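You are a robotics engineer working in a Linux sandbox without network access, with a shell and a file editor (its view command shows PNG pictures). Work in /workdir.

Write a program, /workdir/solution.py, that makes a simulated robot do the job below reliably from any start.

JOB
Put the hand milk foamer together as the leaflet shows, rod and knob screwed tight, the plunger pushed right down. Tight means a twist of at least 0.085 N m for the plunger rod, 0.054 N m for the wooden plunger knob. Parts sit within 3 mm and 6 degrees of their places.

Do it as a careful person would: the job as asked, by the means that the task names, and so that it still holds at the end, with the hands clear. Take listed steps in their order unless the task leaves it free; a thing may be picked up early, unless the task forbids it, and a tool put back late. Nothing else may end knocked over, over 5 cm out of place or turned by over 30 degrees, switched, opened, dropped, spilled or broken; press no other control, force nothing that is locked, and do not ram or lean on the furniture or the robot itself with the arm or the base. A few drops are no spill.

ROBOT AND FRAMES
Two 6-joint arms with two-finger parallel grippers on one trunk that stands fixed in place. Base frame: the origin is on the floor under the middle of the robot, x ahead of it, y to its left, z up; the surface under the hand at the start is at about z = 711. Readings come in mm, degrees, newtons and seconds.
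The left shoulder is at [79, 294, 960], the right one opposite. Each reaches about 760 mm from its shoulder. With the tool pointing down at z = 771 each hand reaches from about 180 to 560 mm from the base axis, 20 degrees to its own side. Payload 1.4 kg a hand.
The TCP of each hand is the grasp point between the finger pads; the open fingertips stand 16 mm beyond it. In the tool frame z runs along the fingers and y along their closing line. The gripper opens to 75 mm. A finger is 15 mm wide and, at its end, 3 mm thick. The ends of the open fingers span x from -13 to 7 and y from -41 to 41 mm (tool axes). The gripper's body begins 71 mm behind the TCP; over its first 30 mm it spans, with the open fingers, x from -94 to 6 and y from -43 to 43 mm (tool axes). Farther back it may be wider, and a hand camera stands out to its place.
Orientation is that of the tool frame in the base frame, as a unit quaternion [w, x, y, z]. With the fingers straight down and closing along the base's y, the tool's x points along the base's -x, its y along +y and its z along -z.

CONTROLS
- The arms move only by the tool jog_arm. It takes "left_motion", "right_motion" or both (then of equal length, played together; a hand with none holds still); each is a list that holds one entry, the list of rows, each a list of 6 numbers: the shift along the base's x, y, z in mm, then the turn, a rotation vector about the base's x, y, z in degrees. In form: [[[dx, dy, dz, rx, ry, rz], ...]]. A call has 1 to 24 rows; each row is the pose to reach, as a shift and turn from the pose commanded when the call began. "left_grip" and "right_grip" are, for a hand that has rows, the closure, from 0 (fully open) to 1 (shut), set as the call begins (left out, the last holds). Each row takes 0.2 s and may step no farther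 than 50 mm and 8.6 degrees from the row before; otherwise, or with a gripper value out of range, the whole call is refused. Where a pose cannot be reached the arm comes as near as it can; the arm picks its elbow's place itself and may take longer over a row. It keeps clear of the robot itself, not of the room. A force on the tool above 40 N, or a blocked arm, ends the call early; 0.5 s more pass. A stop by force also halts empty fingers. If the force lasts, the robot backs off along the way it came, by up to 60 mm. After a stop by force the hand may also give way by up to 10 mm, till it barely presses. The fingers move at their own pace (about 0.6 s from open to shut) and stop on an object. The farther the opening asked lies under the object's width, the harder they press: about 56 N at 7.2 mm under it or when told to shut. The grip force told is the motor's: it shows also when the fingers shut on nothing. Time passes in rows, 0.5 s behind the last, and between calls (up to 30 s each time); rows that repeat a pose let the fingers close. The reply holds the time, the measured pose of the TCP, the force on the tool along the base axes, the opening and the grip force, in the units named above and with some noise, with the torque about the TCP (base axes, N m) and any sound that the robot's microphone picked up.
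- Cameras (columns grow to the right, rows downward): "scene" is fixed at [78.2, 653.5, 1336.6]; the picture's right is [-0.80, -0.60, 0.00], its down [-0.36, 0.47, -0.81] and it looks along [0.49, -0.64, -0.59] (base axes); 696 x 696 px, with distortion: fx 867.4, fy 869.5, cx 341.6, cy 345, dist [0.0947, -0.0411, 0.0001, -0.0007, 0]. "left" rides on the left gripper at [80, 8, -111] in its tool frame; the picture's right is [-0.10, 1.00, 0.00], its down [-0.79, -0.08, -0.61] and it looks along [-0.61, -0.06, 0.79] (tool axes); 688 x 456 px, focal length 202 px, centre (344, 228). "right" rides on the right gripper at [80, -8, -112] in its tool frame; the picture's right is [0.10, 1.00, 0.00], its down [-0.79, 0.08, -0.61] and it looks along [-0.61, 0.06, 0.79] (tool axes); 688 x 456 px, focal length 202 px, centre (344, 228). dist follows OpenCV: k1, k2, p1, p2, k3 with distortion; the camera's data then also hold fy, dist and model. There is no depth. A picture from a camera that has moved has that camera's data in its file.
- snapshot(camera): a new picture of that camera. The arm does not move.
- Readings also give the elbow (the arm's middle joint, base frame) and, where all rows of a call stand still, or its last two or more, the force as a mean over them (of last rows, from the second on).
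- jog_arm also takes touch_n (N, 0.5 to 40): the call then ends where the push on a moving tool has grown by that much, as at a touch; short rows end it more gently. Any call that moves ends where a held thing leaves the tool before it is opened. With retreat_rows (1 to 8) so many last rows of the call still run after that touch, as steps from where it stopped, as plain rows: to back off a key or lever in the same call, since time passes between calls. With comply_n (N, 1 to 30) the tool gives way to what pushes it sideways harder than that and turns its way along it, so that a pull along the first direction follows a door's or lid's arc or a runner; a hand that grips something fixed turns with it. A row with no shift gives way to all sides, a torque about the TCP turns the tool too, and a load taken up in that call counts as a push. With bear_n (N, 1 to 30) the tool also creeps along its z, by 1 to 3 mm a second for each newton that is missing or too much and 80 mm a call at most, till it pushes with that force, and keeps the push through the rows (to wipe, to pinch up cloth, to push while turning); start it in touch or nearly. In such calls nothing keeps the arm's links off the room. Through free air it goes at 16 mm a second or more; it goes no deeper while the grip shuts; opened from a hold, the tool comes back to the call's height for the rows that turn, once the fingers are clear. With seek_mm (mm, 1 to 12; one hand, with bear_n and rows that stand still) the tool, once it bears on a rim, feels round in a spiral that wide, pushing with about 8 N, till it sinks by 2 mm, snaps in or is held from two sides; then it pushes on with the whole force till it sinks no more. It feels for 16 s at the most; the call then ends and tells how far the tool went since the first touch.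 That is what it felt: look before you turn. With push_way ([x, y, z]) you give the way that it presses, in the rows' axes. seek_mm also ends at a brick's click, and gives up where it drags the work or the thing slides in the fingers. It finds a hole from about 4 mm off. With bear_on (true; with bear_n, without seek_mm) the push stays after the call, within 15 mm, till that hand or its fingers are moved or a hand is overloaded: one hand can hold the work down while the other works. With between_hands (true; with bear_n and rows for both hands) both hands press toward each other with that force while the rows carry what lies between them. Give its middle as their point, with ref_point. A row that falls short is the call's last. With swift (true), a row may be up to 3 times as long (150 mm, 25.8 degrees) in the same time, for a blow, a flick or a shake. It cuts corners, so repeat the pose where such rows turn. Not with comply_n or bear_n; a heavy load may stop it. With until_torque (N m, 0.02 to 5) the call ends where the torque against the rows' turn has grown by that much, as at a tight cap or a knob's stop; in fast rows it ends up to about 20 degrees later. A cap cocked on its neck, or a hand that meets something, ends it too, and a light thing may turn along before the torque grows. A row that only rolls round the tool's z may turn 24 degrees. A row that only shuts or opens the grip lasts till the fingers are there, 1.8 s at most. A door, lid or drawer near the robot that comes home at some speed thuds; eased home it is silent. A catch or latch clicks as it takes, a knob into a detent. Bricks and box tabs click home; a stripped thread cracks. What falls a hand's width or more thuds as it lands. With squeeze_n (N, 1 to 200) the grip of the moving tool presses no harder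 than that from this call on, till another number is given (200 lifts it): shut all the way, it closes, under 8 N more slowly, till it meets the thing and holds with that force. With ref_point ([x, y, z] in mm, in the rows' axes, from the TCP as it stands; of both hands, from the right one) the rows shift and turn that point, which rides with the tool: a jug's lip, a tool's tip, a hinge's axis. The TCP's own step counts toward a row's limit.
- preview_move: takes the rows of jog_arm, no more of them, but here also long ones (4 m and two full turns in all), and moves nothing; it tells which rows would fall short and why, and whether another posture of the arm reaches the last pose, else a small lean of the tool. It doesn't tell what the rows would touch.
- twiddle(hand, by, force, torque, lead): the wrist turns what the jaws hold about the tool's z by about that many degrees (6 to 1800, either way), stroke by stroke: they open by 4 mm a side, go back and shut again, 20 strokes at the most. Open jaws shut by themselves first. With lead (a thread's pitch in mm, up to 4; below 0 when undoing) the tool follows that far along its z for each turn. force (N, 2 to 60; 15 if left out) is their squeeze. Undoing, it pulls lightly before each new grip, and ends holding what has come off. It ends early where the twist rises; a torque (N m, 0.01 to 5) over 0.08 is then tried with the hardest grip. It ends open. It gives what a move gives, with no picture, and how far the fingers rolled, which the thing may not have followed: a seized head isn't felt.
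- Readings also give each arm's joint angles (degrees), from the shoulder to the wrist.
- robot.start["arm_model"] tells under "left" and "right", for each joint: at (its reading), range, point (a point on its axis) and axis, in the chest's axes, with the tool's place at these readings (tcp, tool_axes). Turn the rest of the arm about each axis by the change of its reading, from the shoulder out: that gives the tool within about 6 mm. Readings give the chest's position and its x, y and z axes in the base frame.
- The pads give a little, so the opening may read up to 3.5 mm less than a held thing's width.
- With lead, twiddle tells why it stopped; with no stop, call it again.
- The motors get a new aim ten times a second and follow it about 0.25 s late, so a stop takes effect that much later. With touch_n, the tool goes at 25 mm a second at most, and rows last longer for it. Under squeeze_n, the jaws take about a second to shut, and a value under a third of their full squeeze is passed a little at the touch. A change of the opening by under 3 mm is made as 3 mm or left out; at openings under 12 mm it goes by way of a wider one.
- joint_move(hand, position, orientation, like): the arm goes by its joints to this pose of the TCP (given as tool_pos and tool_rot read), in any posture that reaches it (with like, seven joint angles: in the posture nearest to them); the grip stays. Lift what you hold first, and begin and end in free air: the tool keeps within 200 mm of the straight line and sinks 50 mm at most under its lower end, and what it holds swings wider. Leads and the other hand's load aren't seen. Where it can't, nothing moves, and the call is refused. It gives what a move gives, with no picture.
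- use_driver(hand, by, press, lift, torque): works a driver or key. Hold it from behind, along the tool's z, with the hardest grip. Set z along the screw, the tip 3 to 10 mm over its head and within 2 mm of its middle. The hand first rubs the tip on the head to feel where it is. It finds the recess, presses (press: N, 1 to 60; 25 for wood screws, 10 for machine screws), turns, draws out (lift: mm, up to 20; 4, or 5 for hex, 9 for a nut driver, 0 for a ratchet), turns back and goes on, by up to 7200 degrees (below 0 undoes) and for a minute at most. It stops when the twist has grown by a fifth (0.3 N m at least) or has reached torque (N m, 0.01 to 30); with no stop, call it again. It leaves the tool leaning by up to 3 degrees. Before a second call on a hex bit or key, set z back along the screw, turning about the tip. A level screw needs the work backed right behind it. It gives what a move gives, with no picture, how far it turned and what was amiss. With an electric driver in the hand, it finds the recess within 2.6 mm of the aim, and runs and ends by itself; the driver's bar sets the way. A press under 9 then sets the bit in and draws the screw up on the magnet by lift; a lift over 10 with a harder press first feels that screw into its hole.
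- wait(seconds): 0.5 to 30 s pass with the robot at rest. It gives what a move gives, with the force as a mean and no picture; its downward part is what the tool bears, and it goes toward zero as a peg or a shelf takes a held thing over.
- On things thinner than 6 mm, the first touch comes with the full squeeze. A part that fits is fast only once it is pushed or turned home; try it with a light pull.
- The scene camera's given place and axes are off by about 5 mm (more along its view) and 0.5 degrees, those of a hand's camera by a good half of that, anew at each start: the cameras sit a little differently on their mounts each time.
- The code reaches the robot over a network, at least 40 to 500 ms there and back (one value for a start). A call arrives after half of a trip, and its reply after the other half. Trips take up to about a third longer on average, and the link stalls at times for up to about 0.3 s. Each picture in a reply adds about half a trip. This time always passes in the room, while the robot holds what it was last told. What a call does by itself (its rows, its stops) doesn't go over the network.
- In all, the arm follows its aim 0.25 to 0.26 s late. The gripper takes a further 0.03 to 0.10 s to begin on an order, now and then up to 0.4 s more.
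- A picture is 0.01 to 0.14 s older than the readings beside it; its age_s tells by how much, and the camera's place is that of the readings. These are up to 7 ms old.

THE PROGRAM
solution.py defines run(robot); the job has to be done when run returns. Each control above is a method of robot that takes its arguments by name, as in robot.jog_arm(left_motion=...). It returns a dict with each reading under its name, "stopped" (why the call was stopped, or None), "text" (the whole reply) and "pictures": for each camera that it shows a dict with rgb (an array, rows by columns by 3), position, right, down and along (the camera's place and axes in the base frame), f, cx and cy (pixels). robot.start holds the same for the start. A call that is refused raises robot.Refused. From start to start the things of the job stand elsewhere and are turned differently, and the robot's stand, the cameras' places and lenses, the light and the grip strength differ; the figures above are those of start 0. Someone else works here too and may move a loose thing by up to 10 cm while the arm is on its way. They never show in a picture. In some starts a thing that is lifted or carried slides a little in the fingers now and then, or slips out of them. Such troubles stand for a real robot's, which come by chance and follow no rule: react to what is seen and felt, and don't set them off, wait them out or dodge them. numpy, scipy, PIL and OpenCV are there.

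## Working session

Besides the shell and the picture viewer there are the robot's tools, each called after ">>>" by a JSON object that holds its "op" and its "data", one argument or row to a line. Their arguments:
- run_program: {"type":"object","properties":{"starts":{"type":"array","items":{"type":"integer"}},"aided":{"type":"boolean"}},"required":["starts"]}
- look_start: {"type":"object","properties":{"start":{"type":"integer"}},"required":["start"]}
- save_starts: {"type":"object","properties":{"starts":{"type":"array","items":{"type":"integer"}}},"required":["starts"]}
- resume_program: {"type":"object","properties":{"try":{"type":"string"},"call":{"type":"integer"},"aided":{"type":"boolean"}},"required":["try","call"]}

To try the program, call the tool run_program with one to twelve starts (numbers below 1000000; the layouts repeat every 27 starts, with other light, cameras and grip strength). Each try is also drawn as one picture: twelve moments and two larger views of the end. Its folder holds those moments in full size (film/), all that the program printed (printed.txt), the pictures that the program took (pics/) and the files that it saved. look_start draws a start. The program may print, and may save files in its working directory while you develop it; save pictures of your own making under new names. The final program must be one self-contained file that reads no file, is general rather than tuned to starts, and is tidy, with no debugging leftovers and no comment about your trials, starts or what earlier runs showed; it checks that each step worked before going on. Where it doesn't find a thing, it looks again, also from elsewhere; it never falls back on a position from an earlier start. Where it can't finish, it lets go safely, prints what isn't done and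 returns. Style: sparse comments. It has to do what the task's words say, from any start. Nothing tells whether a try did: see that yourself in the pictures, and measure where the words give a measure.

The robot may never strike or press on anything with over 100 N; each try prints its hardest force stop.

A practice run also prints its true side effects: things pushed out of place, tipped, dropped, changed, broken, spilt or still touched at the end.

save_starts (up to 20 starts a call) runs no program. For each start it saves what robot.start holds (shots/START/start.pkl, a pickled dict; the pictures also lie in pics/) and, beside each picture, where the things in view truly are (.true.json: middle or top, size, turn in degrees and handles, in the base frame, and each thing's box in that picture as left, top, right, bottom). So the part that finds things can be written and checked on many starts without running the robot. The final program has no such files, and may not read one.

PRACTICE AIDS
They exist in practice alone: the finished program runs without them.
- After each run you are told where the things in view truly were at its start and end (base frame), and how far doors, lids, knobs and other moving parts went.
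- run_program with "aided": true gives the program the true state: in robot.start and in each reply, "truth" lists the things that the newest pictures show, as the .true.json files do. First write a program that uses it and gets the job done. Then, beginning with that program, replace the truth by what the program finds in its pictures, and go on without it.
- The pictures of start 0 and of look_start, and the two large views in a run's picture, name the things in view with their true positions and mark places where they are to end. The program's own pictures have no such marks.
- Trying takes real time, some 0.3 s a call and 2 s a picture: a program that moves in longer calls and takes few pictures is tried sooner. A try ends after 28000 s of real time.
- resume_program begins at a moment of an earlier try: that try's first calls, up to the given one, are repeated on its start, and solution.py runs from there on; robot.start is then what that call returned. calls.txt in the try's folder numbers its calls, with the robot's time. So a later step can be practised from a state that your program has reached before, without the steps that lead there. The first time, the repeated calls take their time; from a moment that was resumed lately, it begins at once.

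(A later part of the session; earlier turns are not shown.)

```bash
cd /workdir && ls && wc -l src/* && cat src/d_world*
```

```text
dev
pics
runs
shots
solution.py
src
src_ctx4
src_ctx6
src_r33
src_r34
src_r36
src_r37
src_r38
start0
view
  344 src/a_geometry.py
  248 src/b_vision.py
  258 src/c_arm.py
  316 src/d_world.py
  205 src/e_finder.py
  308 src/f_handling.py
  251 src/g_job.py
 1930 total


# ---------------------------------------------------------------- the table and what is on it

FOUND, SURE = 0.42, 0.56
SEEN = 0.12
MARGIN_LOADED, MARGIN_EMPTY = 18.0, 40.0
ALOFT = 930.0
FINGER_SKIN = np.array([[5 + a * (back - 5), b * thick * (1 - 0.4 * a), z]
                        for z, back, thick in ((16, -7, 3), (6, -16, 4.5), (-6, -25, 7), (-18, -32, 10), (-30, -40, 15),
                                               (-42, -48, 20), (-54, -75, 25), (-64, -94, 25))
                        for a in (0, 0.33, 0.67, 1) for b in (0, 1)])
PALM_SKIN = np.vstack([box_points(np.linspace(-94, 6, 8), np.linspace(-46, 46, 7), (-62, -96)),
                       box_points((-74, -44, -14), (-30, 0, 30), (-125, -160, -200)),
                       box_points((10, 30, 50), (-10, 10), (-114,)),
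                       box_points((68, 96), (-20, 0, 20), (-104, -130))])


class World:
    def __init__(self, robot):
        self.robot, self.belief = robot, Belief()
        self.arms = [Arm(robot, self.belief, side) for side in ('left', 'right')]
        self.left, self.right = self.arms
        self.things = {name: Body(self.belief, name, shape) for name, shape in SHAPES.items()}
        self.fixtures = {}
        self.front, self.back, self.left_end = 300.0, 740.0, 460.0

    def __getitem__(self, name):
        return self.things[name]

    def present(self):
        return [b for b in self.things.values() if b.known and b.root().known]

    def group(self, body):
        return [b for b in self.present() if b.rides_on(body)]

    def gaps(self, body, spots):
        """The room left round a thing if it stood at each of these spots."""
        solids = [(b.shape, b.pose()) for b in self.present() if not b.rides_on(body)] + list(self.fixtures.values())
        return np.min([np.full(len(spots), 500.0)] + [shape.distance(carry(inverse(T), spots + h * UP))
                       for shape, T in solids for h in (5, 25, 60)], 0) - body.shape.radius

    def calibrate(self, arm, pictures):
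        """Finds how the camera truly sits on the hand, from the fingers in several pictures laid over each other."""
        blend = Picture({'rgb': np.mean([p.rgb for p in pictures], 0), 'f': pictures[0].f,
                         'cx': pictures[0].centre[0] + 0.5, 'cy': pictures[0].centre[1] + 0.5})
        rows = carry_rows(inverse(arm.told_mount), finger_outline(arm.width))
        e = blend.match(rows, np.zeros(3), np.diag(np.square([3, 3, 3, 0.25, 0.25, 0.25])))[0]
        arm.mount = arm.told_mount @ inverse(frame(e[:3], rot(e[3:])))

    def take_room(self, arm, picture):
        def doubt():
            J = arm.jacobian(np.zeros(3))[3:]
            return J, J @ self.belief.P @ J.T

        J, S = doubt()
        R = arm.camera()[:3, :3]
        turn, noise = picture.room_turn(R, S)
        if turn @ np.linalg.solve(S + noise, turn) > 20:
            return
        H, R = np.linalg.inv(noise), rot(turn) @ R
        if norm(turn) > 1:
            self.belief.update(J, H, H @ turn, narrow=False)
        self.belief.update(doubt()[0], H, H @ rotvec(R @ arm.camera()[:3, :3].T))

    def snap(self, arm, picture=None):
        """Takes a picture, or one taken at the present posture, and works out the camera's pose for it."""
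        picture = picture or arm.picture()
        self.take_room(arm, picture)
        picture.camera = arm.camera()
        return picture

    @staticmethod
    def unhidden(rows, eye, solids):
        for shape, T in solids:
            X, spot = carry(inverse(T), rows[:, :3]), carry(inverse(T), eye)
            ray, middle = unit(X - spot), shape.height / 2 * UP - spot
            near = norm(np.cross(ray, middle), axis=1) < np.hypot(shape.radius, shape.height / 2)
            if near.any():
                near[near] = shape.hides(X[near], spot)
                rows = rows[~near]
        return rows

    def edges_of(self, body, camera, picture):
        """The edges of a thing that the picture should show, in the camera's frame, and their share of all."""
        T = body.pose()
        eye = carry(inverse(T), camera[:3, 3])
        rows = carry_rows(T, body.shape.outline(eye, max(0.8, 2 * norm(eye - body.shape.height / 2 * UP) / picture.f)))
        solids = [(b.shape, b.pose()) for b in self.present() if b is not body and not b.shape.clear]
        shown = self.unhidden(rows[picture.shows(carry(inverse(camera), rows[:, :3]))], camera[:3, 3], solids)
        return carry_rows(inverse(camera), shown), len(shown) / max(len(rows), 1)

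    def template(self, picture, bodies, move, screens=()):
        """The edges and coloured dots of some things after a move, in the camera's frame; none from behind glass."""
        eye, edges, dots = picture.camera[:3, 3], [], []
        solids = [(b.shape, move @ b.pose()) for b in bodies] + [(b.shape, b.pose()) for b in screens]
        for i, (shape, T) in enumerate(solids[:len(bodies)]):
            spot, others = carry(inverse(T), eye), solids[:i] + solids[i + 1:]
            rows = shape.outline(spot, np.clip(3 * norm(spot) / picture.f, 2, shape.radius / 2 + 2))
            rows[:, 6] = np.where(rows[:, 6] < 0, 2, shape.clear)
            # Glass is known by its printed lines from near by, and by its tint from afar.
            lined = shape.clear and norm(spot - shape.height / 2 * UP) < 200
            edges.append(self.unhidden(carry_rows(T, rows[lined | (rows[:, 6] < 2)]), eye, others))
            dots.append(self.unhidden(carry_rows(T, shape.patches(spot)[:0 if lined else None]), eye, others))
        edges, dots = (carry_rows(inverse(picture.camera), np.vstack(rows)) for rows in (edges, dots))
        return edges[::1 + len(edges) // 200], dots

    def mask(self, picture, body):
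        """The pixels in which a standing thing is not confused with others."""
        drums = [carry(inverse(picture.camera) @ b.pose(), drum) for b in self.present()
                 if not b.rides_on(body) and (b.parent or not b.shape.clear) for drum in b.shape.skin()]
        return picture.without(X for X in drums if X[:, 2].min() > 20)

    def rate(self, picture, body, move, shifts, free):
        """How well a thing, with all that is on it, would fit if it were moved and then shifted by each of shifts."""
        edges, dots = self.template(picture, self.group(body), move)
        return picture.rate(edges, dots, shifts @ picture.camera[:3, :3], free)

    def compare(self, picture, bodies, shift):
        """The scores of the edges that show only if these things have stayed, and only if they have shifted."""
        screens = [b for b in self.present() if b not in bodies]
        cases = [self.template(picture, bodies, move, screens)[0] for move in (np.eye(4), frame(shift))]
        span, scores = np.arange(-2, 2.1, 0.5), []
        for edges, rival in (cases, cases[::-1]):
            apart = norm(picture.project(edges[:, None, :3]) - picture.project(rival[:, :3]), axis=2)
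            edges = edges[apart.min(1, initial=9) > 3]
            scores.append(picture.rate(edges, np.zeros((0, 7)), box_points(span, span, [0]), picture.free)[0].max())
        return scores

    def track(self, arm, picture, body):
        """Looks for a thing round its believed pose, as it may slide in the fingers or be dragged on the table.
        Gives the score there, or None if it is out of view."""
        if body.parent:
            tool, span, free = body.parent.pose(), np.arange(-12, 12.1, 1.2), picture.free
            shifts, pivot = box_points(span, [0], span) @ tool[:3, :3].T, carry(tool, [0, 0, 10])
            angles = np.arange(-36, 37, 3.0)
            moves = [turned(np.eye(4), rot(angle * tool[:3, 1]), pivot) for angle in angles]
        else:
            span, free = np.arange(-16, 16.1), self.mask(picture, body)
            shifts, angles, moves = box_points(span, span, [0]), np.zeros(1), [np.eye(4)]
        score, shown = np.moveaxis([self.rate(picture, body, move, shifts, free) for move in moves], 1, 0)
        far = np.hypot(norm(shifts, axis=1), angles[:, None] / 2)
        if shown.flat[far.argmin()] < 0.15:
            return None
        i, j = np.unravel_index(np.argmax(score * (1 - far / 150)), score.shape)
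        here = score[far < 1.8].max()
        if score[i, j] > max(SEEN, 1.15 * here):
            before, move = self.agreement(arm, picture, body), shifted(moves[i], shifts[j])
            doubts = self.belief.P.copy()
            body.move(move)
            body.loosen([1.5, 1.5, 1.5, 1, 2, 1] if body.parent else [1, 1, 0, 0, 0, 0])
            if self.agreement(arm, picture, body) >= before + (0.1 + abs(angles[i]) / 80 if body.parent else 0):
                return score[i, j]
            body.move(inverse(move))
            self.belief.P = doubts
        return here

    def agreement(self, arm, picture, body):
        return sum(self.measure(arm, picture, b, learn=False) or 0 for b in self.group(body))

    def measure(self, arm, picture, body, learn=True):
        """Fits one thing in a picture. Gives the share of its edges that were found, or None if it is out of view."""
        camera, middle = arm.camera(), body.point(body.shape.height / 2)
        rows, visible = self.edges_of(body, camera, picture)
        if len(rows) < 14 or visible < 0.2:
            return None
        J = np.kron(np.eye(2), camera[:3, :3].T) @ (body.jacobian(middle) - arm.jacobian(middle))
        S = J @ self.belief.P @ J.T
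        e, H, g, share = picture.match(rows, carry(inverse(camera), middle), S, body.shape.clear)
        if e @ (g - H @ e) > 30:
            share = min(share, 0.3)
        if learn and share > FOUND:
            # A held thing looks the same in every picture, so further ones add little.
            weight = 1 / (1 + body.root().repeats) ** 2 if body.rides_on(arm) else 1
            self.belief.update(J, weight * H, weight * g)
        return share

    def look(self, arm, *restless, picture=None):
        """Takes a picture into the filter, and notes for each thing how well it was where it is believed to be."""
        picture = self.snap(arm, picture)
        for body in restless:
            body.score = self.track(arm, picture, body)
        shown = {b: len(self.edges_of(b, picture.camera, picture)[0]) for b in self.present()
                 if norm(b.point() - picture.camera[:3, 3]) < 480}
        for body in self.things.values():
            body.match = None
        order = {b: (b.shape.clear, np.trace(b.doubt(arm)[:3, :3]) / count) for b, count in shown.items() if count}
        for body in sorted(order, key=order.get):
            body.match = self.measure(arm, picture, body)
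        for body in shown:
            body.repeats += body.parent is arm and self.match(body) > FOUND
        picture.camera = arm.camera()
        return picture

    def match(self, body):
        """How well a thing, or anything on it, was seen in the last picture."""
        return max((b.match or 0 for b in self.group(body)), default=0)

    def clearance(self, arm, poses, width=None, ignore=(), between=()):
        """The least gap for each tool pose between the hand, with what it holds, and everything else."""
        poses = np.array(poses).reshape(-1, 4, 4)
        fingers = np.vstack(both_fingers(FINGER_SKIN, arm.width if width is None else width))
        tool = inverse(arm.pose())
        held = [carry(tool @ b.pose(), drum) for b in self.group(arm) for drum in b.shape.skin()]
        skin = np.vstack([PALM_SKIN, fingers] + held)
        X = np.einsum('nij,kj->nki', poses[:, :3, :3], skin) + poses[:, None, :3, 3]
        gap = X[:, :len(PALM_SKIN), 2].min(1) - TABLE
        wrist, along = poses[:, :3] @ [-44, 0, -166, 1], poses[:, :3, 2]
        out = unit((wrist - arm.shoulder) * [1, 1, 0])
        knuckle = wrist - 74 * unit(out * np.sum(out * along, 1, keepdims=True) + UP * along)
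        for shape, T in self.fixtures.values():
            for joint in (wrist, knuckle, knuckle - 80 * out):
                gap = np.minimum(gap, shape.distance(carry(inverse(T), joint)) - 42)
        solids = [(b.shape, b.pose(), b in between) for b in self.present() if not b.rides_on(arm) and b not in ignore]
        for shape, T, gripped in solids + [(shape, T, False) for shape, T in self.fixtures.values()]:
            Y = X[:, :len(PALM_SKIN)] if gripped else X
            gap = np.minimum(gap, shape.distance(carry(inverse(T), Y.reshape(-1, 3))).reshape(len(Y), -1).min(1))
        return gap

    def raised(self, arm, T, z):
        """The pose T lifted to the height z, and drawn in toward the shoulder as far as the reach demands."""
        inward = unit((arm.shoulder - T[:3, 3]) * [1, 1, 0])
        for pull in range(0, 160, 15):
            via = shifted(T, max(z - T[2, 3], 0) * UP + pull * inward)
            if arm.solve(via, 1) is not None:
                return via
        return None

    def inside(self, points):
        """How far points lie within the table's front and left edges."""
        return np.minimum(points[..., 0] - self.front, self.left_end - points[..., 1])

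    def route(self, arm, start, T, z, lane):
        """Joint waypoints up from start to the height z, across (drawn in to x = lane) and down to T."""
        rising = z > start[2, 3] + 1
        a, b = self.raised(arm, start, z) if rising else start, self.raised(arm, T, z)
        if a is None or b is None:
            return None
        up, down, last = arm.line(a, start, 20) if rising else [arm.q], arm.line(T, b, 20), arm.solve(b)
        if up is None or down is None or last is None:
            return None
        low, high = sorted([a[:3, 3], b[:3, 3]], key=lambda point: point[2])
        turns = []
        for q in np.linspace(up[-1], last, 2 + int(abs(last[0] - up[-1][0]) / 7)):
            via = arm.pose(q)
            out = (via[:3, 3] - arm.shoulder) * [1, 1, 0]
            via = shifted(via, out * min(max((lane - arm.shoulder[0]) / out[0], 270 / norm(out)) - 1, 0))
            if self.group(arm):
                via[2, 3] = np.clip(high[2] + 130 - 1.2 * norm((via[:3, 3] - high)[:2]), low[2], high[2])
            turns.append(arm.solve(via, 0.3))
        return up, [up[-1], *(q for q in turns if q is not None), last], down

    def plan(self, arm, T, floor=TABLE, width=None):
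        """Joint waypoints to the true pose T by the lowest clear way above the floor, or None.
        A load is kept over the table where that can be done."""
        start, best, margin = arm.pose(), (-np.inf, None), MARGIN_LOADED if self.group(arm) else MARGIN_EMPTY
        ends = np.minimum(self.clearance(arm, [start, T], width) - 3, MARGIN_LOADED)
        low, high = sorted([start[2, 3], T[2, 3]])
        heights = np.arange(max(low, floor), max(high + 80, TABLE + 330), 24)
        for z, lane in itertools.product(heights, self.front + np.array([500, 80, 35, -30, -100])):
            route = self.route(arm, start, T, z, lane)
            if route is None:
                continue
            up, turns, down = route
            across = [arm.pose(q) for a, b in zip(turns, turns[1:])
                      for q in np.linspace(a, b, int(np.abs((b - a) * [4, 3, 3, 2, 2, 1]).max() / 6) + 2)[1:]]
            along = np.cumsum(norm(np.diff([P[:3, 3] for P in across[:1] + across], axis=0), axis=1) + 1)
            need = np.minimum(margin, np.minimum(ends[0] + along / 3, ends[1] + (along[-1] - along) / 3))
            poses = np.array([arm.pose(q) for q in up] + across + [arm.pose(q) for q in down])
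            gap = self.clearance(arm, poses, width)
            spare = np.min(gap - np.r_[[ends[0]] * len(up), need, [ends[1]] * len(down)])
            for load in self.group(arm)[:1]:
                inside = self.inside((poses @ inverse(start) @ load.pose())[:, :3, 3])
                spare = min(spare, 0) + min(inside.min() + 8 - min(30, inside[0], inside[-1]), 0) / 20
            if spare > best[0] and gap.min() > min(4, *ends):
                best = spare, up + turns[1:] + down
            if spare >= 0:
                break
        return best[1]

    def go(self, arm, path, width=None):
        if arm.follow(path, width=width)['stopped']:
            raise Trouble(f'the {arm.side} hand was stopped on its way')

    def travel(self, arm, T, floor=TABLE, width=None):
        path = self.plan(arm, T, floor, width) or floor > TABLE and self.plan(arm, T, TABLE, width)
        if not path:
            raise Trouble(f'there is no clear way for the {arm.side} hand')
        self.go(arm, path, width)

    def park(self, arm):
        T = frame([290, 380 * arm.sign, 960], attitude(0, 10))
        if norm(arm.pose()[:3, 3] - T[:3, 3]) > 30:
            self.travel(arm, T, ALOFT)

    def make_room(self, arm):
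        self.park(self.right if arm is self.left else self.left)

    def stances(self, arm, point, grip, rises, **how):
        """The pose grip (relative to an upright frame at point) turned to each way that is in reach and clear over
        the range of rises, as (merit, pose), best first."""
        ahead = np.arctan2(*(point - arm.shoulder)[1::-1]) / RAD + np.arctan2(*grip[:2, 1]) / RAD
        found = []
        for yaw in range(-120, 121, 10) if norm(point - arm.shoulder) < 800 else ():
            T = frame(point, rot([0, 0, ahead + yaw])) @ grip
            joints = [arm.solve(shifted(T, rise * UP), 1) for rise in rises]
            if all(q is not None for q in joints):
                room = min(np.min(np.minimum(q - LOWEST, HIGHEST - q)) for q in joints)
                found.append((min(room, 25) / 3 - abs(yaw) / 40, T))
        if not found:
            return []
        heights = np.linspace(rises[0], rises[-1], 2 + int((rises[-1] - rises[0]) / 20))
        gaps = self.clearance(arm, [shifted(T, h * UP) for _, T in found for h in heights], **how)
        found = [(merit + min(gap, 20) / 2 - 2 * max(10 - gap, 0), T)
                 for (merit, T), gap in zip(found, gaps.reshape(len(found), -1).min(1)) if gap > 3]
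        return sorted(found, key=lambda s: -s[0])
```

```bash
cd /workdir && cat src/f_handling*
```

```text
# ---------------------------------------------------------------- picking up, fitting and putting down

# Where a thing is gripped: the part, the height of the fingers' lowest corner on it, and its width there.
HOLDS = {
    'holder': (('holder', 12, 67.5), ('handle', 62, 16.6)),
    'beaker': (('beaker', 85, 60),),
    'plate': (('plate', 1.2, 52),),
    'black disc': (('black disc', -5, 52),),
    'spacer': (('spacer', 1.2, 17.8),),
    'red disc': (('red disc', -5, 52),),
    'rod': (('rod', 100, 6.2),),
    'lid': (('lid', 15.5, 22),),
    'knob': (('knob', 5, 26.7),),
}
SQUEEZE = {'holder': 200, 'handle': 200, 'rod': 45}
# Where a hole is felt for: along and across the camera's view, which tells distance least well.
PROBES = ((0, 0), (-1, 0), (1, 0), (-2, 0), (2, 0), (0, 0), (-3, 0), (3, 0), (-0.5, 1), (0.5, -1), (1.5, 1), (-1.5, -1),
          (-4, 0), (4, 0))
Way = collections.namedtuple('Way', 'merit arm pitch part low width pose')
Errand = collections.namedtuple('Errand', 'goal rises ignore')
Sweep = collections.namedtuple('Sweep', 'angle arm part low width grip home')


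def hold(low, pitch):
    """The tool's pose on an upright thing, with the fingers' lowest corner at the height low."""
    across = pitch / 7.5 - 1
    drop = max((edge - across) * np.sin(pitch * RAD) for edge in (6.5, -5.9))
    return frame((low + drop) * UP, attitude(0, pitch)) @ inverse(frame([across, 0, 16]))


def opened(width, by=22):
    return min(FULL_WIDTH, width + by)


class Hands:
    def __init__(self, world, finder):
        self.world, self.finder = world, finder
        self.spot = Body(world.belief, 'table')
        self.way, self.held = None, None

    def ways(self, body):
        """All ways to grip a thing where it stands, best first."""
        w, found = self.world, []
        for name, low, width in HOLDS['rod' if w['rod'].parent is body else body.name]:
            part = w[name]
            low = max(low, TABLE + 1.2 - part.point()[2])
            for arm, pitch in itertools.product(w.arms, (0, 15, 30, 45)):
                for merit, T in w.stances(arm, part.point(), hold(low, pitch), (0, 45), width=opened(width),
                                          between=w.group(part) if name == 'plate' else [part]):
                    if body.name == 'holder':
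                        in_line = abs(T[:3, 1] @ unit(w['handle'].point() - body.point()))
                        merit += 3 * in_line if name == 'handle' else -5 if in_line < 0.7 else -np.inf
                    if merit > -np.inf:
                        found.append(Way(merit - pitch / 6, arm, pitch, part, low, width, T))
        return sorted(found, key=lambda way: -way.merit)

    def choose(self, body, errands):
        """The best way to grip a thing for the first of these errands that can be done, and the path to there."""
        w, kinds = self.world, {}
        for way in self.ways(body):
            kinds.setdefault((way.arm, way.pitch, way.part), way)
        for goal, rises, ignore in errands:
            rated = []
            for way in kinds.values():
                there = w.stances(way.arm, goal, shifted(way.pose, -body.point()), rises,
                                  width=opened(way.width, 16), ignore=ignore + w.group(body))
                rated += [way._replace(merit=way.merit + merit) for merit, _ in there[:1]]
            for way in sorted(rated, key=lambda way: -way.merit):
                path = w.plan(way.arm, shifted(way.pose, 45 * UP), width=opened(way.width))
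                if path:
                    return way, path
                del kinds[way.arm, way.pitch, way.part]
        raise Trouble(f'no hand can get at the {body.name}')

    def take(self, body, errands):
        way, path = self.choose(body, errands)
        w, arm, part = self.world, way.arm, way.part
        grip = shifted(way.pose, -part.point())
        w.make_room(arm)
        w.go(arm, path, opened(way.width))
        for rise in (16, 0):
            self.finder.confirm(arm, part)
            if norm(part.point() + grip[:3, 3] - way.pose[:3, 3]) > 12:
                raise Moved(f'the {body.name} stands aside')
            arm.slide(shifted(grip, part.point() + rise * UP), 10 if rise else 6)
        for _ in range(4):
            self.finder.confirm(arm, part)
            miss = part.point() + grip[:3, 3] - arm.pose()[:3, 3]
            if norm(miss * [1, 1, 1.4]) < 1.7:
                break
            arm.inch(arm.pose()[:3, 3], miss)
        self.shut(arm, part, way.width, SQUEEZE.get(part.name, 30))
        base, self.way, self.held = body.parent, way, body
        body.hand_to(arm)
        arm.slide(shifted(arm.pose(), 24 * UP), 6)
        if base:
            base.jolt(3)
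        self.check_grip(1.0)

    def shut(self, arm, part, width, squeeze):
        arm.grip(0, squeeze_n=squeeze)
        if not -4.5 < arm.width - width < 2.5:
            self.open_and_rise(arm, opened(width))
            part.jolt(4)
            raise Trouble(f'the fingers missed the {part.name}')

    def check_grip(self, shaken=0.0, *restless):
        """Looks how the held thing lies in the fingers, or finds that it has gone."""
        w, way, body = self.world, self.way, self.held
        if way.arm.width < way.width - 4.5:
            body.settle(TABLE, 0)
            body.known = False
            self.let_go()
            raise Trouble(f'the {body.name} slipped out of the fingers')
        for amount in (shaken, 1, 2):
            pivot = carry(inverse(body.pose()), way.part.point(way.low + 6))
            if amount:
                body.loosen(amount * np.array([1.5, 1.5, 1.5, 1.5, 2, 1]), pivot)
            w.look(way.arm, *[body] * (amount > 0), *restless)
            if w.match(body) > FOUND:
                return

    def upright(self):
        """The tool's pose, relative to the foot of what it holds, that stands that thing upright."""
        foot = self.held.point()
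        return shifted(turned(self.way.arm.pose(), swing(self.held.pose()[:3, 2], UP), foot), -foot)

    def bring(self, errand):
        """Carries the held thing to the highest of the errand's rises over its goal; False if that is out of reach."""
        w, arm, (goal, rises, ignore) = self.world, self.way.arm, errand
        for _, T in w.stances(arm, goal, self.upright(), rises, ignore=ignore, width=opened(self.way.width, 16))[:6]:
            path = w.plan(arm, shifted(T, rises[-1] * UP))
            if path:
                w.make_room(arm)
                w.go(arm, path)
                self.check_grip(0.5)
                return True
        return False

    def open_and_rise(self, arm, width):
        arm.grip(width, squeeze_n=200)
        above = self.world.raised(arm, arm.pose(), arm.pose()[2, 3] + 45)
        if above is not None:
            arm.slide(above)

    def let_go(self):
        way, self.way, self.held = self.way, None, None
        self.open_and_rise(way.arm, opened(way.width, 16))

    def set_down(self, errands):
        """Stands the held thing on the first of these places that is in reach."""
        arm, body = self.way.arm, self.held
        spot = next((errand.goal for errand in errands if self.bring(errand)), None)
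        if spot is None:
            raise Trouble(f'there is no room to put the {body.name} down')
        self.spot.put(None, frame(spot), np.zeros(6))
        self.hover(self.spot, 4, 3)
        self.check_grip()
        arm.inch(body.point(), (TABLE - 1.5 - body.point()[2]) * UP, learn=False)
        body.settle(TABLE, 1.5)
        self.let_go()
        self.finder.confirm(arm, body)

    def over(self, target, height):
        """The tool's pose that holds its load on the target's axis at that height."""
        foot = self.held.point()
        T = turned(self.way.arm.pose(), swing(self.held.pose()[:3, 2], target.pose()[:3, 2]), foot)
        return shifted(T, target.point(height) - foot)

    def hover(self, target, height, within, aside=0.0):
        arm, body = self.way.arm, self.held
        for count in range(7):
            miss = target.point(height) + aside - body.point()
            lean = rotvec(swing(body.pose()[:3, 2], target.pose()[:3, 2]))
            if norm(miss[:2]) < within and abs(miss[2]) < 1 and norm(lean) < 1.5:
                return
            if (norm(miss) > 5 or norm(lean) > 2.5) and count < 3:
                arm.slide(shifted(self.over(target, height + 2), aside), 4)
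                self.check_grip()
            else:
                arm.inch(body.point(), miss * min(1, 5 / norm(miss)), lean)

    def watch(self, target, dragged, play=None):
        """Looks at the held thing after it has touched its target. Gives where its foot is on the target."""
        target.jolt(dragged)
        if play:
            self.held.tie(target, play)
        self.check_grip(0, target.root())
        return self.held.seen_from(target)

    def sink(self, target, mouth, enough):
        """Lets the held thing down on the target's mouth while it goes deeper. Gives where its foot gets to."""
        foot, least = self.held.seen_from(target), 0.2
        for count in itertools.count():
            self.way.arm.inch(self.held.point(), -np.clip(foot[2] - mouth + 4, 4, 7) * UP, learn=False)
            foot = self.watch(target, 1.2)
            depth = mouth - foot[2]
            if not (least < depth < enough or count == 0 and depth < -1):
                return foot
            least = max(depth + 1.5, least)

    def caught(self, target, fit):
        """Lifts the held thing to see whether the plunger comes along, and sets it back unless that stays behind.
        Gives None if the picture does not tell."""
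        w, arm, body = self.world, self.way.arm, self.held
        start = arm.pose()
        arm.slide(shifted(start, (25 if target is w['plate'] else 42) * UP), 6)
        plunger = [b for b in w.group(w['plate']) if b.name != 'lid']
        stayed, risen = w.compare(w.snap(arm), plunger, body.point() - target.point(fit.seat))
        verdict = None if max(stayed, risen) < 0.22 else bool(risen > stayed)
        if verdict is not False:
            arm.slide(start, 4)
            arm.inch(body.point(), np.clip(fit.seat - 1.5 - body.seen_from(target)[2], -5, 0) * UP, learn=False)
        self.watch(target, 2.5)
        return verdict

    def enter(self, target, fit):
        """Feels for the target's mouth with the held thing, at one point after another, till it goes on."""
        arm, body, start, unsure, drift = self.way.arm, self.held, target.point(), 0, np.zeros(3)
        threaded = fit.mouth - fit.seat < 5
        view = unit((body.point() - arm.camera()[:3, 3]) * [1, 1, 0])
        for count, (along, across) in enumerate(PROBES):
            aside = fit.play * (along * view + across * np.cross(UP, view)) - 0.6 * drift
            aim = target, fit.mouth + 2 + 1.5 * threaded, 0.45 * fit.play, aside
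            self.hover(*aim)
            self.watch(target, 0.5)
            self.hover(*aim)
            foot = self.sink(target, fit.mouth, min(5.5, 0.7 * (fit.mouth - fit.seat)))
            # The soft arm strays sideways as it presses; later probes allow for that.
            drift += (np.clip(body.point() - target.point() - aside, -4, 4) * [1, 1, 0] - drift) / (count + 1)
            verdict = self.caught(target, fit) if threaded else fit.mouth - foot[2] > 5.5 or None
            unsure += verdict is None and foot[2] - fit.seat < 1.1 and norm(foot[:2]) < 1.8
            if verdict or unsure == 3:
                return
            if verdict is None:
                arm.inch(body.point(), (3 + np.clip(fit.mouth - foot[2], 1, 4)) * UP, learn=False)
                self.watch(target, 0.7)
            if norm(target.point() - start) > 20:
                break
            if count % 4 == 2:
                arm.slide(self.over(target, fit.mouth + 15), 6)
                self.check_grip(0.7)
        self.withdraw(target, fit)

    def withdraw(self, target, fit):
        self.way.arm.slide(self.over(target, fit.mouth + 15), 6)
        raise Trouble(f'the {self.held.name} does not go on the {target.name}')

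    def lower(self, target, height, play):
        """Slides the held thing along the target's axis down to that height. Gives how far short it stays."""
        now = self.held.seen_from(target)[2]
        for _ in range(2 + int((now - height) / 30)):
            if now > height + 1.5:
                self.way.arm.slide(self.over(target, max(height, now - 35)), 4)
                now = self.watch(target, 1.5, play)[2]
        return now - height

    def arc(self, arm, about, angle, step, shift=0):
        start, shares = arm.pose(), np.linspace(0, 1, int(abs(angle) / step) + 2)[1:]
        path = [arm.solve(shifted(turned(start, rot(UP * angle * t), about), shift * t)) for t in shares]
        return list(itertools.takewhile(lambda q: q is not None, path))

    def sweep(self, part, low, width, pitches):
        """The widest clear sweep of a hand round a part that it grips at the height low, or None."""
        w, best = self.world, None
        for arm, pitch in itertools.product(w.arms, pitches):
            ahead = np.arctan2(*(part.point() - arm.shoulder)[1::-1]) / RAD
            grips = [frame(R=rot([0, 0, ahead + yaw])) @ hold(low, pitch) for yaw in range(-105, 106, 10)]
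            poses = [shifted(grip, part.point()) for grip in grips]
            outward, angle = unit((part.point() - arm.shoulder) * [1, 1, 0]), -10
            for grip, T, gap in zip(grips, poses, w.clearance(arm, poses, opened(width), between=[part])):
                fine = gap > 10 and all(arm.solve(shifted(T, d), 1) is not None for d in (8 * outward, -6 * UP))
                angle = angle + 10 if fine else -10
                above = [shifted(T, h * UP) for h in np.linspace(10, part.shape.height - low + 25, 5)]
                if (angle > (best.angle if best else 20) and arm.solve(above[-1], 1) is not None
                        and w.clearance(arm, above, opened(width), between=[part]).min() > 7):
                    best = Sweep(angle, arm, part, low, width, grip, part.point())
        return best

    def go_round(self, sweep):
        self.world.make_room(sweep.arm)
        self.world.travel(sweep.arm, shifted(sweep.grip, sweep.part.point() + 18 * UP), width=opened(sweep.width))
        self.finder.confirm(sweep.arm, sweep.part)

    def stroke(self, sweep, press, angle):
        """Turns a part clockwise while pressing it down, and swings back open. Gives the turn and the twist met."""
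        arm, part, angle = sweep.arm, sweep.part, min(angle, sweep.angle)
        arm.slide(shifted(sweep.grip, part.point()), 6)
        self.shut(arm, part, sweep.width, 200)
        start, swift, twists = arm.pose(), angle > 100, []
        axis = carry(start, carry(inverse(start), part.point(sweep.low + 8)) * [1, 0, 1])
        # The work tends to creep over the table, so each long stroke draws it back a little.
        homeward = (sweep.home - part.point()) * [1, 1, 0] * swift
        path = self.arc(arm, axis, -angle, 11 if swift else 4, homeward / max(3, norm(homeward) / 3))
        arm.lean(0, press)
        for piece in np.array_split(path, 1 if swift else 3) if len(path) > 2 else ():
            arm.follow(piece, turn=13, press=press, rest=False, swift=swift)
            twists.append(arm.torque[2])
        arm.lean(press, 0)
        arm.grip(opened(sweep.width))
        back = rotvec(start[:3, :3] @ arm.pose()[:3, :3].T)[2] % 360
        part.jolt(2.5)
        if not twists or back > 300:
            raise Trouble(f'the {part.name} is out of reach')
        arm.follow(self.arc(arm, axis, back, 14) or [arm.q], turn=16, swift=True)
        return back, np.mean(twists[-2:])
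```

```bash
cd /workdir && cat src/g_job*; cat dev/slidebench.py
```

```text
# ---------------------------------------------------------------- the job

# What goes on what: the heights of the target's mouth and of the seat, the play at the mouth and in the seat.
Fit = collections.namedtuple('Fit', 'target mouth seat play slack')
FITS = {
    'beaker': Fit('holder', 40, 5, 1.6, 0.8),
    'black disc': Fit('plate', 37, 8.7, 1.1, 0.12),
    'spacer': Fit('plate', 37, 13.7, 1.1, 0.12),
    'red disc': Fit('plate', 37, 23.7, 1.1, 0.12),
    'rod': Fit('plate', 37, 35, 1.1, 0.1),
    'plate': Fit('beaker', 115, 5, 1.6, 1.0),
    'lid': Fit('rod', 133, 73.3, 1.1, 0.25),
    'knob': Fit('rod', 133, 130, 1.1, 0.05),
}
# The turn that runs a thread down, with some to spare, and the part's height when it is home.
THREADS = {'rod': (2400, 29), 'knob': (2300, 125)}
REACH = {0: 440, 15: 490, 30: 550, 45: 610}


class Job:
    def __init__(self, robot):
        self.world = World(robot)
        self.finder = Finder(self.world)
        self.hands = Hands(self.world, self.finder)
        self.turned, self.rod_tight = {'rod': 0, 'knob': 0}, False

    def free_spots(self, body):
        """Places on the table where a thing fits, its present one first, and the gap that each leaves round it."""
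        w, edge = self.world, max(body.shape.radius, 20) + 5
        spots = box_points(np.arange(w.front + edge, w.back - edge, 8), np.arange(w.left_end - edge, -430, -6), [TABLE])
        spots = np.vstack([[*body.point()[:2], TABLE], spots])
        gap = w.gaps(body, spots)
        gap[0] *= not self.overhangs(body, 3)
        return spots, gap

    def overhangs(self, body, by=9):
        return body.shape.radius - self.world.inside(body.point()) > by

    @staticmethod
    def best_spots(spots, merit):
        chosen = []
        while len(chosen) < 12 and merit.max() > -np.inf:
            chosen.append(Errand(spots[merit.argmax()], (0, 22), []))
            merit = np.where(norm(spots - chosen[-1].goal, axis=1) > 35, merit, -np.inf)
        return chosen

    def shoulder_distances(self, spots):
        return np.array([norm((spots - arm.shoulder)[:, :2], axis=1) for arm in self.world.arms])

    def work_spots(self, body, guests, later, stay):
        """Where to build on a thing: under a hand that can turn there, within reach of the guests that go on it, and
        not in the way to these or to the things taken later. stay is the merit of leaving it where it is."""
        w = self.world
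        spots, gap = self.free_spots(body)
        far = self.shoulder_distances(spots)
        near, height = far.min(0), 120 if body is w['holder'] else 40
        merit = np.minimum(gap, 45) / 3 - np.maximum(near - 400, 0) / 6 - np.maximum(330 - near, 0) / 6
        merit -= np.maximum(body.shape.radius + 16 - w.inside(spots), 0) / 3
        merit += stay * (norm(spots - spots[0], axis=1) < (1 if stay > 0 else 30))
        merit[(gap < 8) | (near > 470)] = -np.inf
        for shape, T in w.fixtures.values():
            room = np.min([shape.distance(carry(inverse(T), spots + h * UP)) for h in (200, 330)], 0)
            merit -= np.maximum(130 - room, 0) / 2
        if body is not w['holder']:
            merit -= np.maximum(150 - norm(spots - w['holder'].point(), axis=1), 0) / 6
            merit -= 14 * (self.shoulder_distances(w['holder'].point()[None])[far.argmin(0), 0] > 610)
        keep = np.flatnonzero(merit > -np.inf)
        hand = np.vstack([PALM_SKIN[::2], *both_fingers(FINGER_SKIN[::3], 60)])
        for name in guests + later:
            best = np.full(len(keep), -25.0)
            for way in self.hands.ways(w[name])[:60] if w[name].root().known else ():
                X = carry(way.pose, hand)
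                room = np.maximum(norm(X[:, None, :2] - spots[keep, :2], axis=2) - body.shape.radius,
                                  X[:, 2:] - TABLE - height).min(0)
                stretch = np.clip(far[w.arms.index(way.arm), keep] - REACH[way.pitch] + 60, 0, 60) * (name in guests)
                best = np.maximum(best, way.merit - 1.2 * np.maximum(25 - room, 0) - stretch / 4)
            merit[keep] += best
        return self.best_spots(spots, merit)

    def relay_spots(self, body):
        spots, gap = self.free_spots(body)
        merit = np.minimum(gap, 50) - self.shoulder_distances(spots).max(0) / 2
        return self.best_spots(spots, np.where(gap > 10, merit, -np.inf))

    def station(self, name, guests, later, stay=12):
        """Puts a thing where it can be built on."""
        body, hands = self.world[name], self.hands
        self.finder.find(body)
        spots = self.work_spots(body, guests, later, stay)
        if not spots:
            raise Trouble(f'there is no room to build on the {name}')
        if not hands.held and norm(spots[0].goal - body.point()) < 5:
            return
        spots += self.relay_spots(body)
        if not hands.held:
            hands.take(body, spots)
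        hands.set_down(spots)
        if self.shoulder_distances(body.point()[None]).min() > 475:
            raise Trouble(f'the {name} is still too far away')

    def fetch(self, body, errand):
        """Brings a thing over its goal, by way of the table where no one grip will do. False if that fails."""
        hands = self.hands
        for _ in range(2):
            if not hands.held:
                self.finder.find(body)
                hands.take(body, [errand] + self.relay_spots(body))
            if hands.bring(errand):
                return True
            hands.set_down(self.relay_spots(body))
        return False

    def fit(self, name):
        w, hands, fit = self.world, self.hands, FITS[name]
        body, target = w[name], w[fit.target]
        seated = target, frame(fit.seat * UP), [fit.slack, fit.slack, 0.3, 0.15, 0.15, 1]
        self.finder.find(target)
        # What has slipped out of the fingers right over its seat may have fallen into place.
        if not body.known and norm(body.seen_from(target)[:2]) < 15:
            body.put(*seated)
            target.jolt(3)
        if body.parent is target:
            return self.finder.confirm_seat(body)
        if hands.held is body and self.overhangs(target.root()):
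            hands.set_down(self.relay_spots(body))
        if hands.held is not body and (hands.held or self.overhangs(target.root())):
            self.station(target.root().name, [name], [], -100)
        mates = [b for b in w.group(target.root()) if b.name != 'handle']
        if not self.fetch(body, Errand(target.point(fit.mouth), (fit.seat - fit.mouth, 18), mates)):
            self.station(target.root().name, [name], [], -100)
            raise Trouble(f'the {name} could not be brought to the {target.name}')
        above = max(2.5, 1.5 - hands.way.low)
        self.finder.confirm(hands.way.arm, target)
        hands.enter(target, fit)
        if name not in THREADS and hands.lower(target, fit.seat + above + 8 * (name == 'lid'), fit.slack + 0.3) > 8:
            hands.withdraw(target, fit)
        if name == 'lid':
            hands.lower(w['beaker'], 107.3 + above, None)
        body.put(*seated)
        hands.let_go()
        target.jolt(1)
        self.finder.confirm_seat(body)

    def reach_round(self, name, low, width):
        """Puts an open hand round a part; first moves the work if no hand can turn it where it stands."""
        part = self.world[name]
        self.finder.find(part)
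        sweep = None if self.hands.held or self.overhangs(part.root()) else self.hands.sweep(part, low, width, (0, 15))
        if sweep is None:
            self.station(part.root().name, [], [], -100)
            raise Trouble(f'there was no room to turn the {name}')
        self.hands.go_round(sweep)
        return sweep

    def turn(self, sweep, press, angle):
        part, name = sweep.part, sweep.part.name
        angle, twist = self.hands.stroke(sweep, press, angle)
        self.turned[name] += angle
        total, home = THREADS[name]
        height = np.interp(self.turned[name], [0, total - 150], [FITS[name].seat, home])
        part.put(part.parent, frame(height * UP), part.play)
        self.finder.confirm(sweep.arm, part)
        if self.overhangs(part.root()):
            raise Trouble(f'the {part.root().name} has crept to the edge of the table')
        return angle, twist

    def run_down(self, sweep):
        name = sweep.part.name
        while self.turned[name] < THREADS[name][0]:
            self.turn(sweep, 7, max(THREADS[name][0] - self.turned[name] + 5, 110))

    def tighten(self, sweep, presses, twist):
        """Turns a part, pressed down, till what it is screwed to slips on its base; that slip limits the twist.
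        The press grows within the given range for as long as the twist is not met."""
        name, total, met = sweep.part.name, 0, 0
        for count in range(10):
            angle, felt = self.turn(sweep, np.interp(count - met, (2, 9), presses), 70)
            total, met = total + angle, met + (felt > twist)
            if met >= 2 and total > 130:
                return
        self.turned[name] = THREADS[name][0] - 400
        raise Trouble(f'the {name} is not tight')

    def screw_rod(self):
        shaft = self.reach_round('rod', 84, 6.2)
        self.run_down(shaft)
        foot = self.hands.sweep(shaft.part, 14, 14, (-20,))
        if foot:
            self.hands.go_round(foot)
            self.tighten(foot, (28, 33), 0.105)
            self.rod_tight = True
        else:
            # The fingers slip on the thin shaft; the rest of the twist comes later, through the knob.
            self.tighten(shaft, (18, 22), 0.045)

    def screw_knob(self):
        sweep = self.reach_round('knob', 5, 26.7)
        self.run_down(sweep)
        self.tighten(sweep, *(((18, 23), 0.075) if self.rod_tight else ((22, 25), 0.1)))
        self.hands.open_and_rise(sweep.arm, opened(sweep.width))
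        self.finder.confirm_seat(sweep.part)

    def leave(self):
        if self.hands.held:
            self.hands.set_down(self.relay_spots(self.hands.held))
        for arm in self.world.arms:
            self.world.park(arm)

    def steps(self):
        stack = ['black disc', 'spacer', 'red disc', 'rod']
        return [
            ('finding the parts', self.finder.survey),
            ('setting out the holder', self.station, 'holder', ['beaker', 'lid', 'knob'], ['plate'] + stack),
            ('the beaker in the holder', self.fit, 'beaker'),
            ('setting out the foot plate', self.station, 'plate', stack, []),
            *((f'the {name} on the stud', self.fit, name) for name in stack),
            ('screwing the rod tight', self.screw_rod),
            ('the plunger in the beaker', self.fit, 'plate'),
            ('the lid over the rod', self.fit, 'lid'),
            ('the knob on the rod', self.fit, 'knob'),
            ('screwing the knob tight', self.screw_knob),
        ]

    def attempt(self, step, *args):
        """Tries a step several times. Gives what went wrong last, or None if it worked."""
        troubles = []
        while len(troubles) < 9 and (len(troubles) < 4 or len(set(troubles[-4:])) > 1):
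            try:
                if self.hands.held:
                    self.hands.check_grip(0.5)
                return step(*args)
            except (Trouble, self.world.robot.Refused) as error:
                troubles.append(str(error))
                print('Setback:', error)
        return troubles[-1]


def run(robot):
    job = Job(robot)
    steps = job.steps()
    for number, (_, step, *args) in enumerate(steps):
        trouble = job.attempt(step, *args)
        if trouble:
            print(f'Giving up: {trouble}. Not done:', '; '.join(label for label, *_ in steps[number:]))
            break
    else:
        print('The foamer is put together.')
    if job.attempt(job.leave):
        print('The hands could not be taken clear.')
"""slidebench.py names slides [runs]: belief shifted up by a slide, then check_grip on the logged picture"""
exec(open('/workdir/dev/off.py').read().split("\nif __na"+"me__")[0])
import re,copy
class Cam:
    Refused=KeyboardInterrupt; n=0; truth={}
    def snapshot(s,camera): return {'pictures':{camera:s.shot}}
def setup(d,name,l0,l1,sh):
    cps=sorted(int(re.findall(r'cp(\d+)',f)[0]) for f in glob.glob(d+'/cp*.pkl')); rb=Cam(); rb.shot=sh
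    j=load_state(f'{d}/cp{max(c for c in cps if c<=l0["n"])}.pkl',rb); w=j.world; arm=w.left if l1['side']=='left' else w.right
    arm.q,arm.mount,arm.width,arm.lag=l1['q'],l1['mount'],l1['width'],l1['lag']; M=arm.camera()@inverse(l1['cam']); b=w[name]
    b.put(arm,arm.mount@inverse(l0['cam'])@l0['poses'][name],[.5,.2,.5,.3,.4,.3])
    for o in w.present():
        if not o.parent and o.name in l1['poses']: o.put(None,M@l1['poses'][o.name],[2,2,.3,.1,.1,2])
    part,low,width=HOLDS['rod' if w['rod'].parent is b else name][-1]
    if name=='holder' and arm.width>40: part,low,width=HOLDS[name][0]
    j.hands.way,j.hands.held=Way(0,arm,0,w[part],low,width,None),b
    return j,arm,b,arm.mount@inverse(l1['cam'])@l1['poses'][name]
def cases(runs,names):
    for d in sorted(sum((glob.glob(f'/workdir/runs/{r}') for r in runs),[])):
        L=_pk.load(open(d+'/log.pkl','rb'))[1]; r=re.sub(r'.*/0*(\d+)_start',r'\1:',d); tr=open(d+'/trace.txt').read()
        for m in re.finditer(r'\[(\d+)\] took (black disc|red disc|\w+) .*\n(?:.*JUMP.*\n)*\[(\d+)\] brought',tr):
            if m[2] in names:
                l0,l1=([l for l in L if l['n']==int(m[i])][-1] for i in (1,3)); yield r,d,m[2],l0,l1,shot(r,l1['n'],l1['side'])
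def trial(d,name,l0,l1,sh,s,sw=0):
    j,arm,b,ref=setup(d,name,l0,l1,sh); tool=arm.pose()
    b.move(shifted(turned(np.eye(4),rot(sw*tool[:3,1]),carry(tool,[0,0,10])),s*UP))
    t0=_tm.process_time(); j.hands.check_grip(0.5); e=b.point()-(arm.pose()@ref)[:3,3]
    return e,j.world.match(b),_tm.process_time()-t0
if __name__=='__main__':
    slides=eval(sys.argv[2]); res=collections.defaultdict(list)
    for r,d,name,l0,l1,sh in cases(sys.argv[3:] or ['037_*'],sys.argv[1].split(',')):
        out=[]
        for s in slides:
            e,m,t=trial(d,name,l0,l1,sh,*np.atleast_1d(s)); out.append('%4.1f/%5.1f m%2.0f'%(norm(e[:2]),e[2],100*m)); res[name,s].append(norm(e))
        print(f'{r:7}',name[:4],' | '.join(out),'%.1fs'%t,flush=True)
    for k,v in res.items(): print(k,'median %.1f'%np.median(v),'bad %d/%d'%(sum(np.array(v)>4),len(v)))
```

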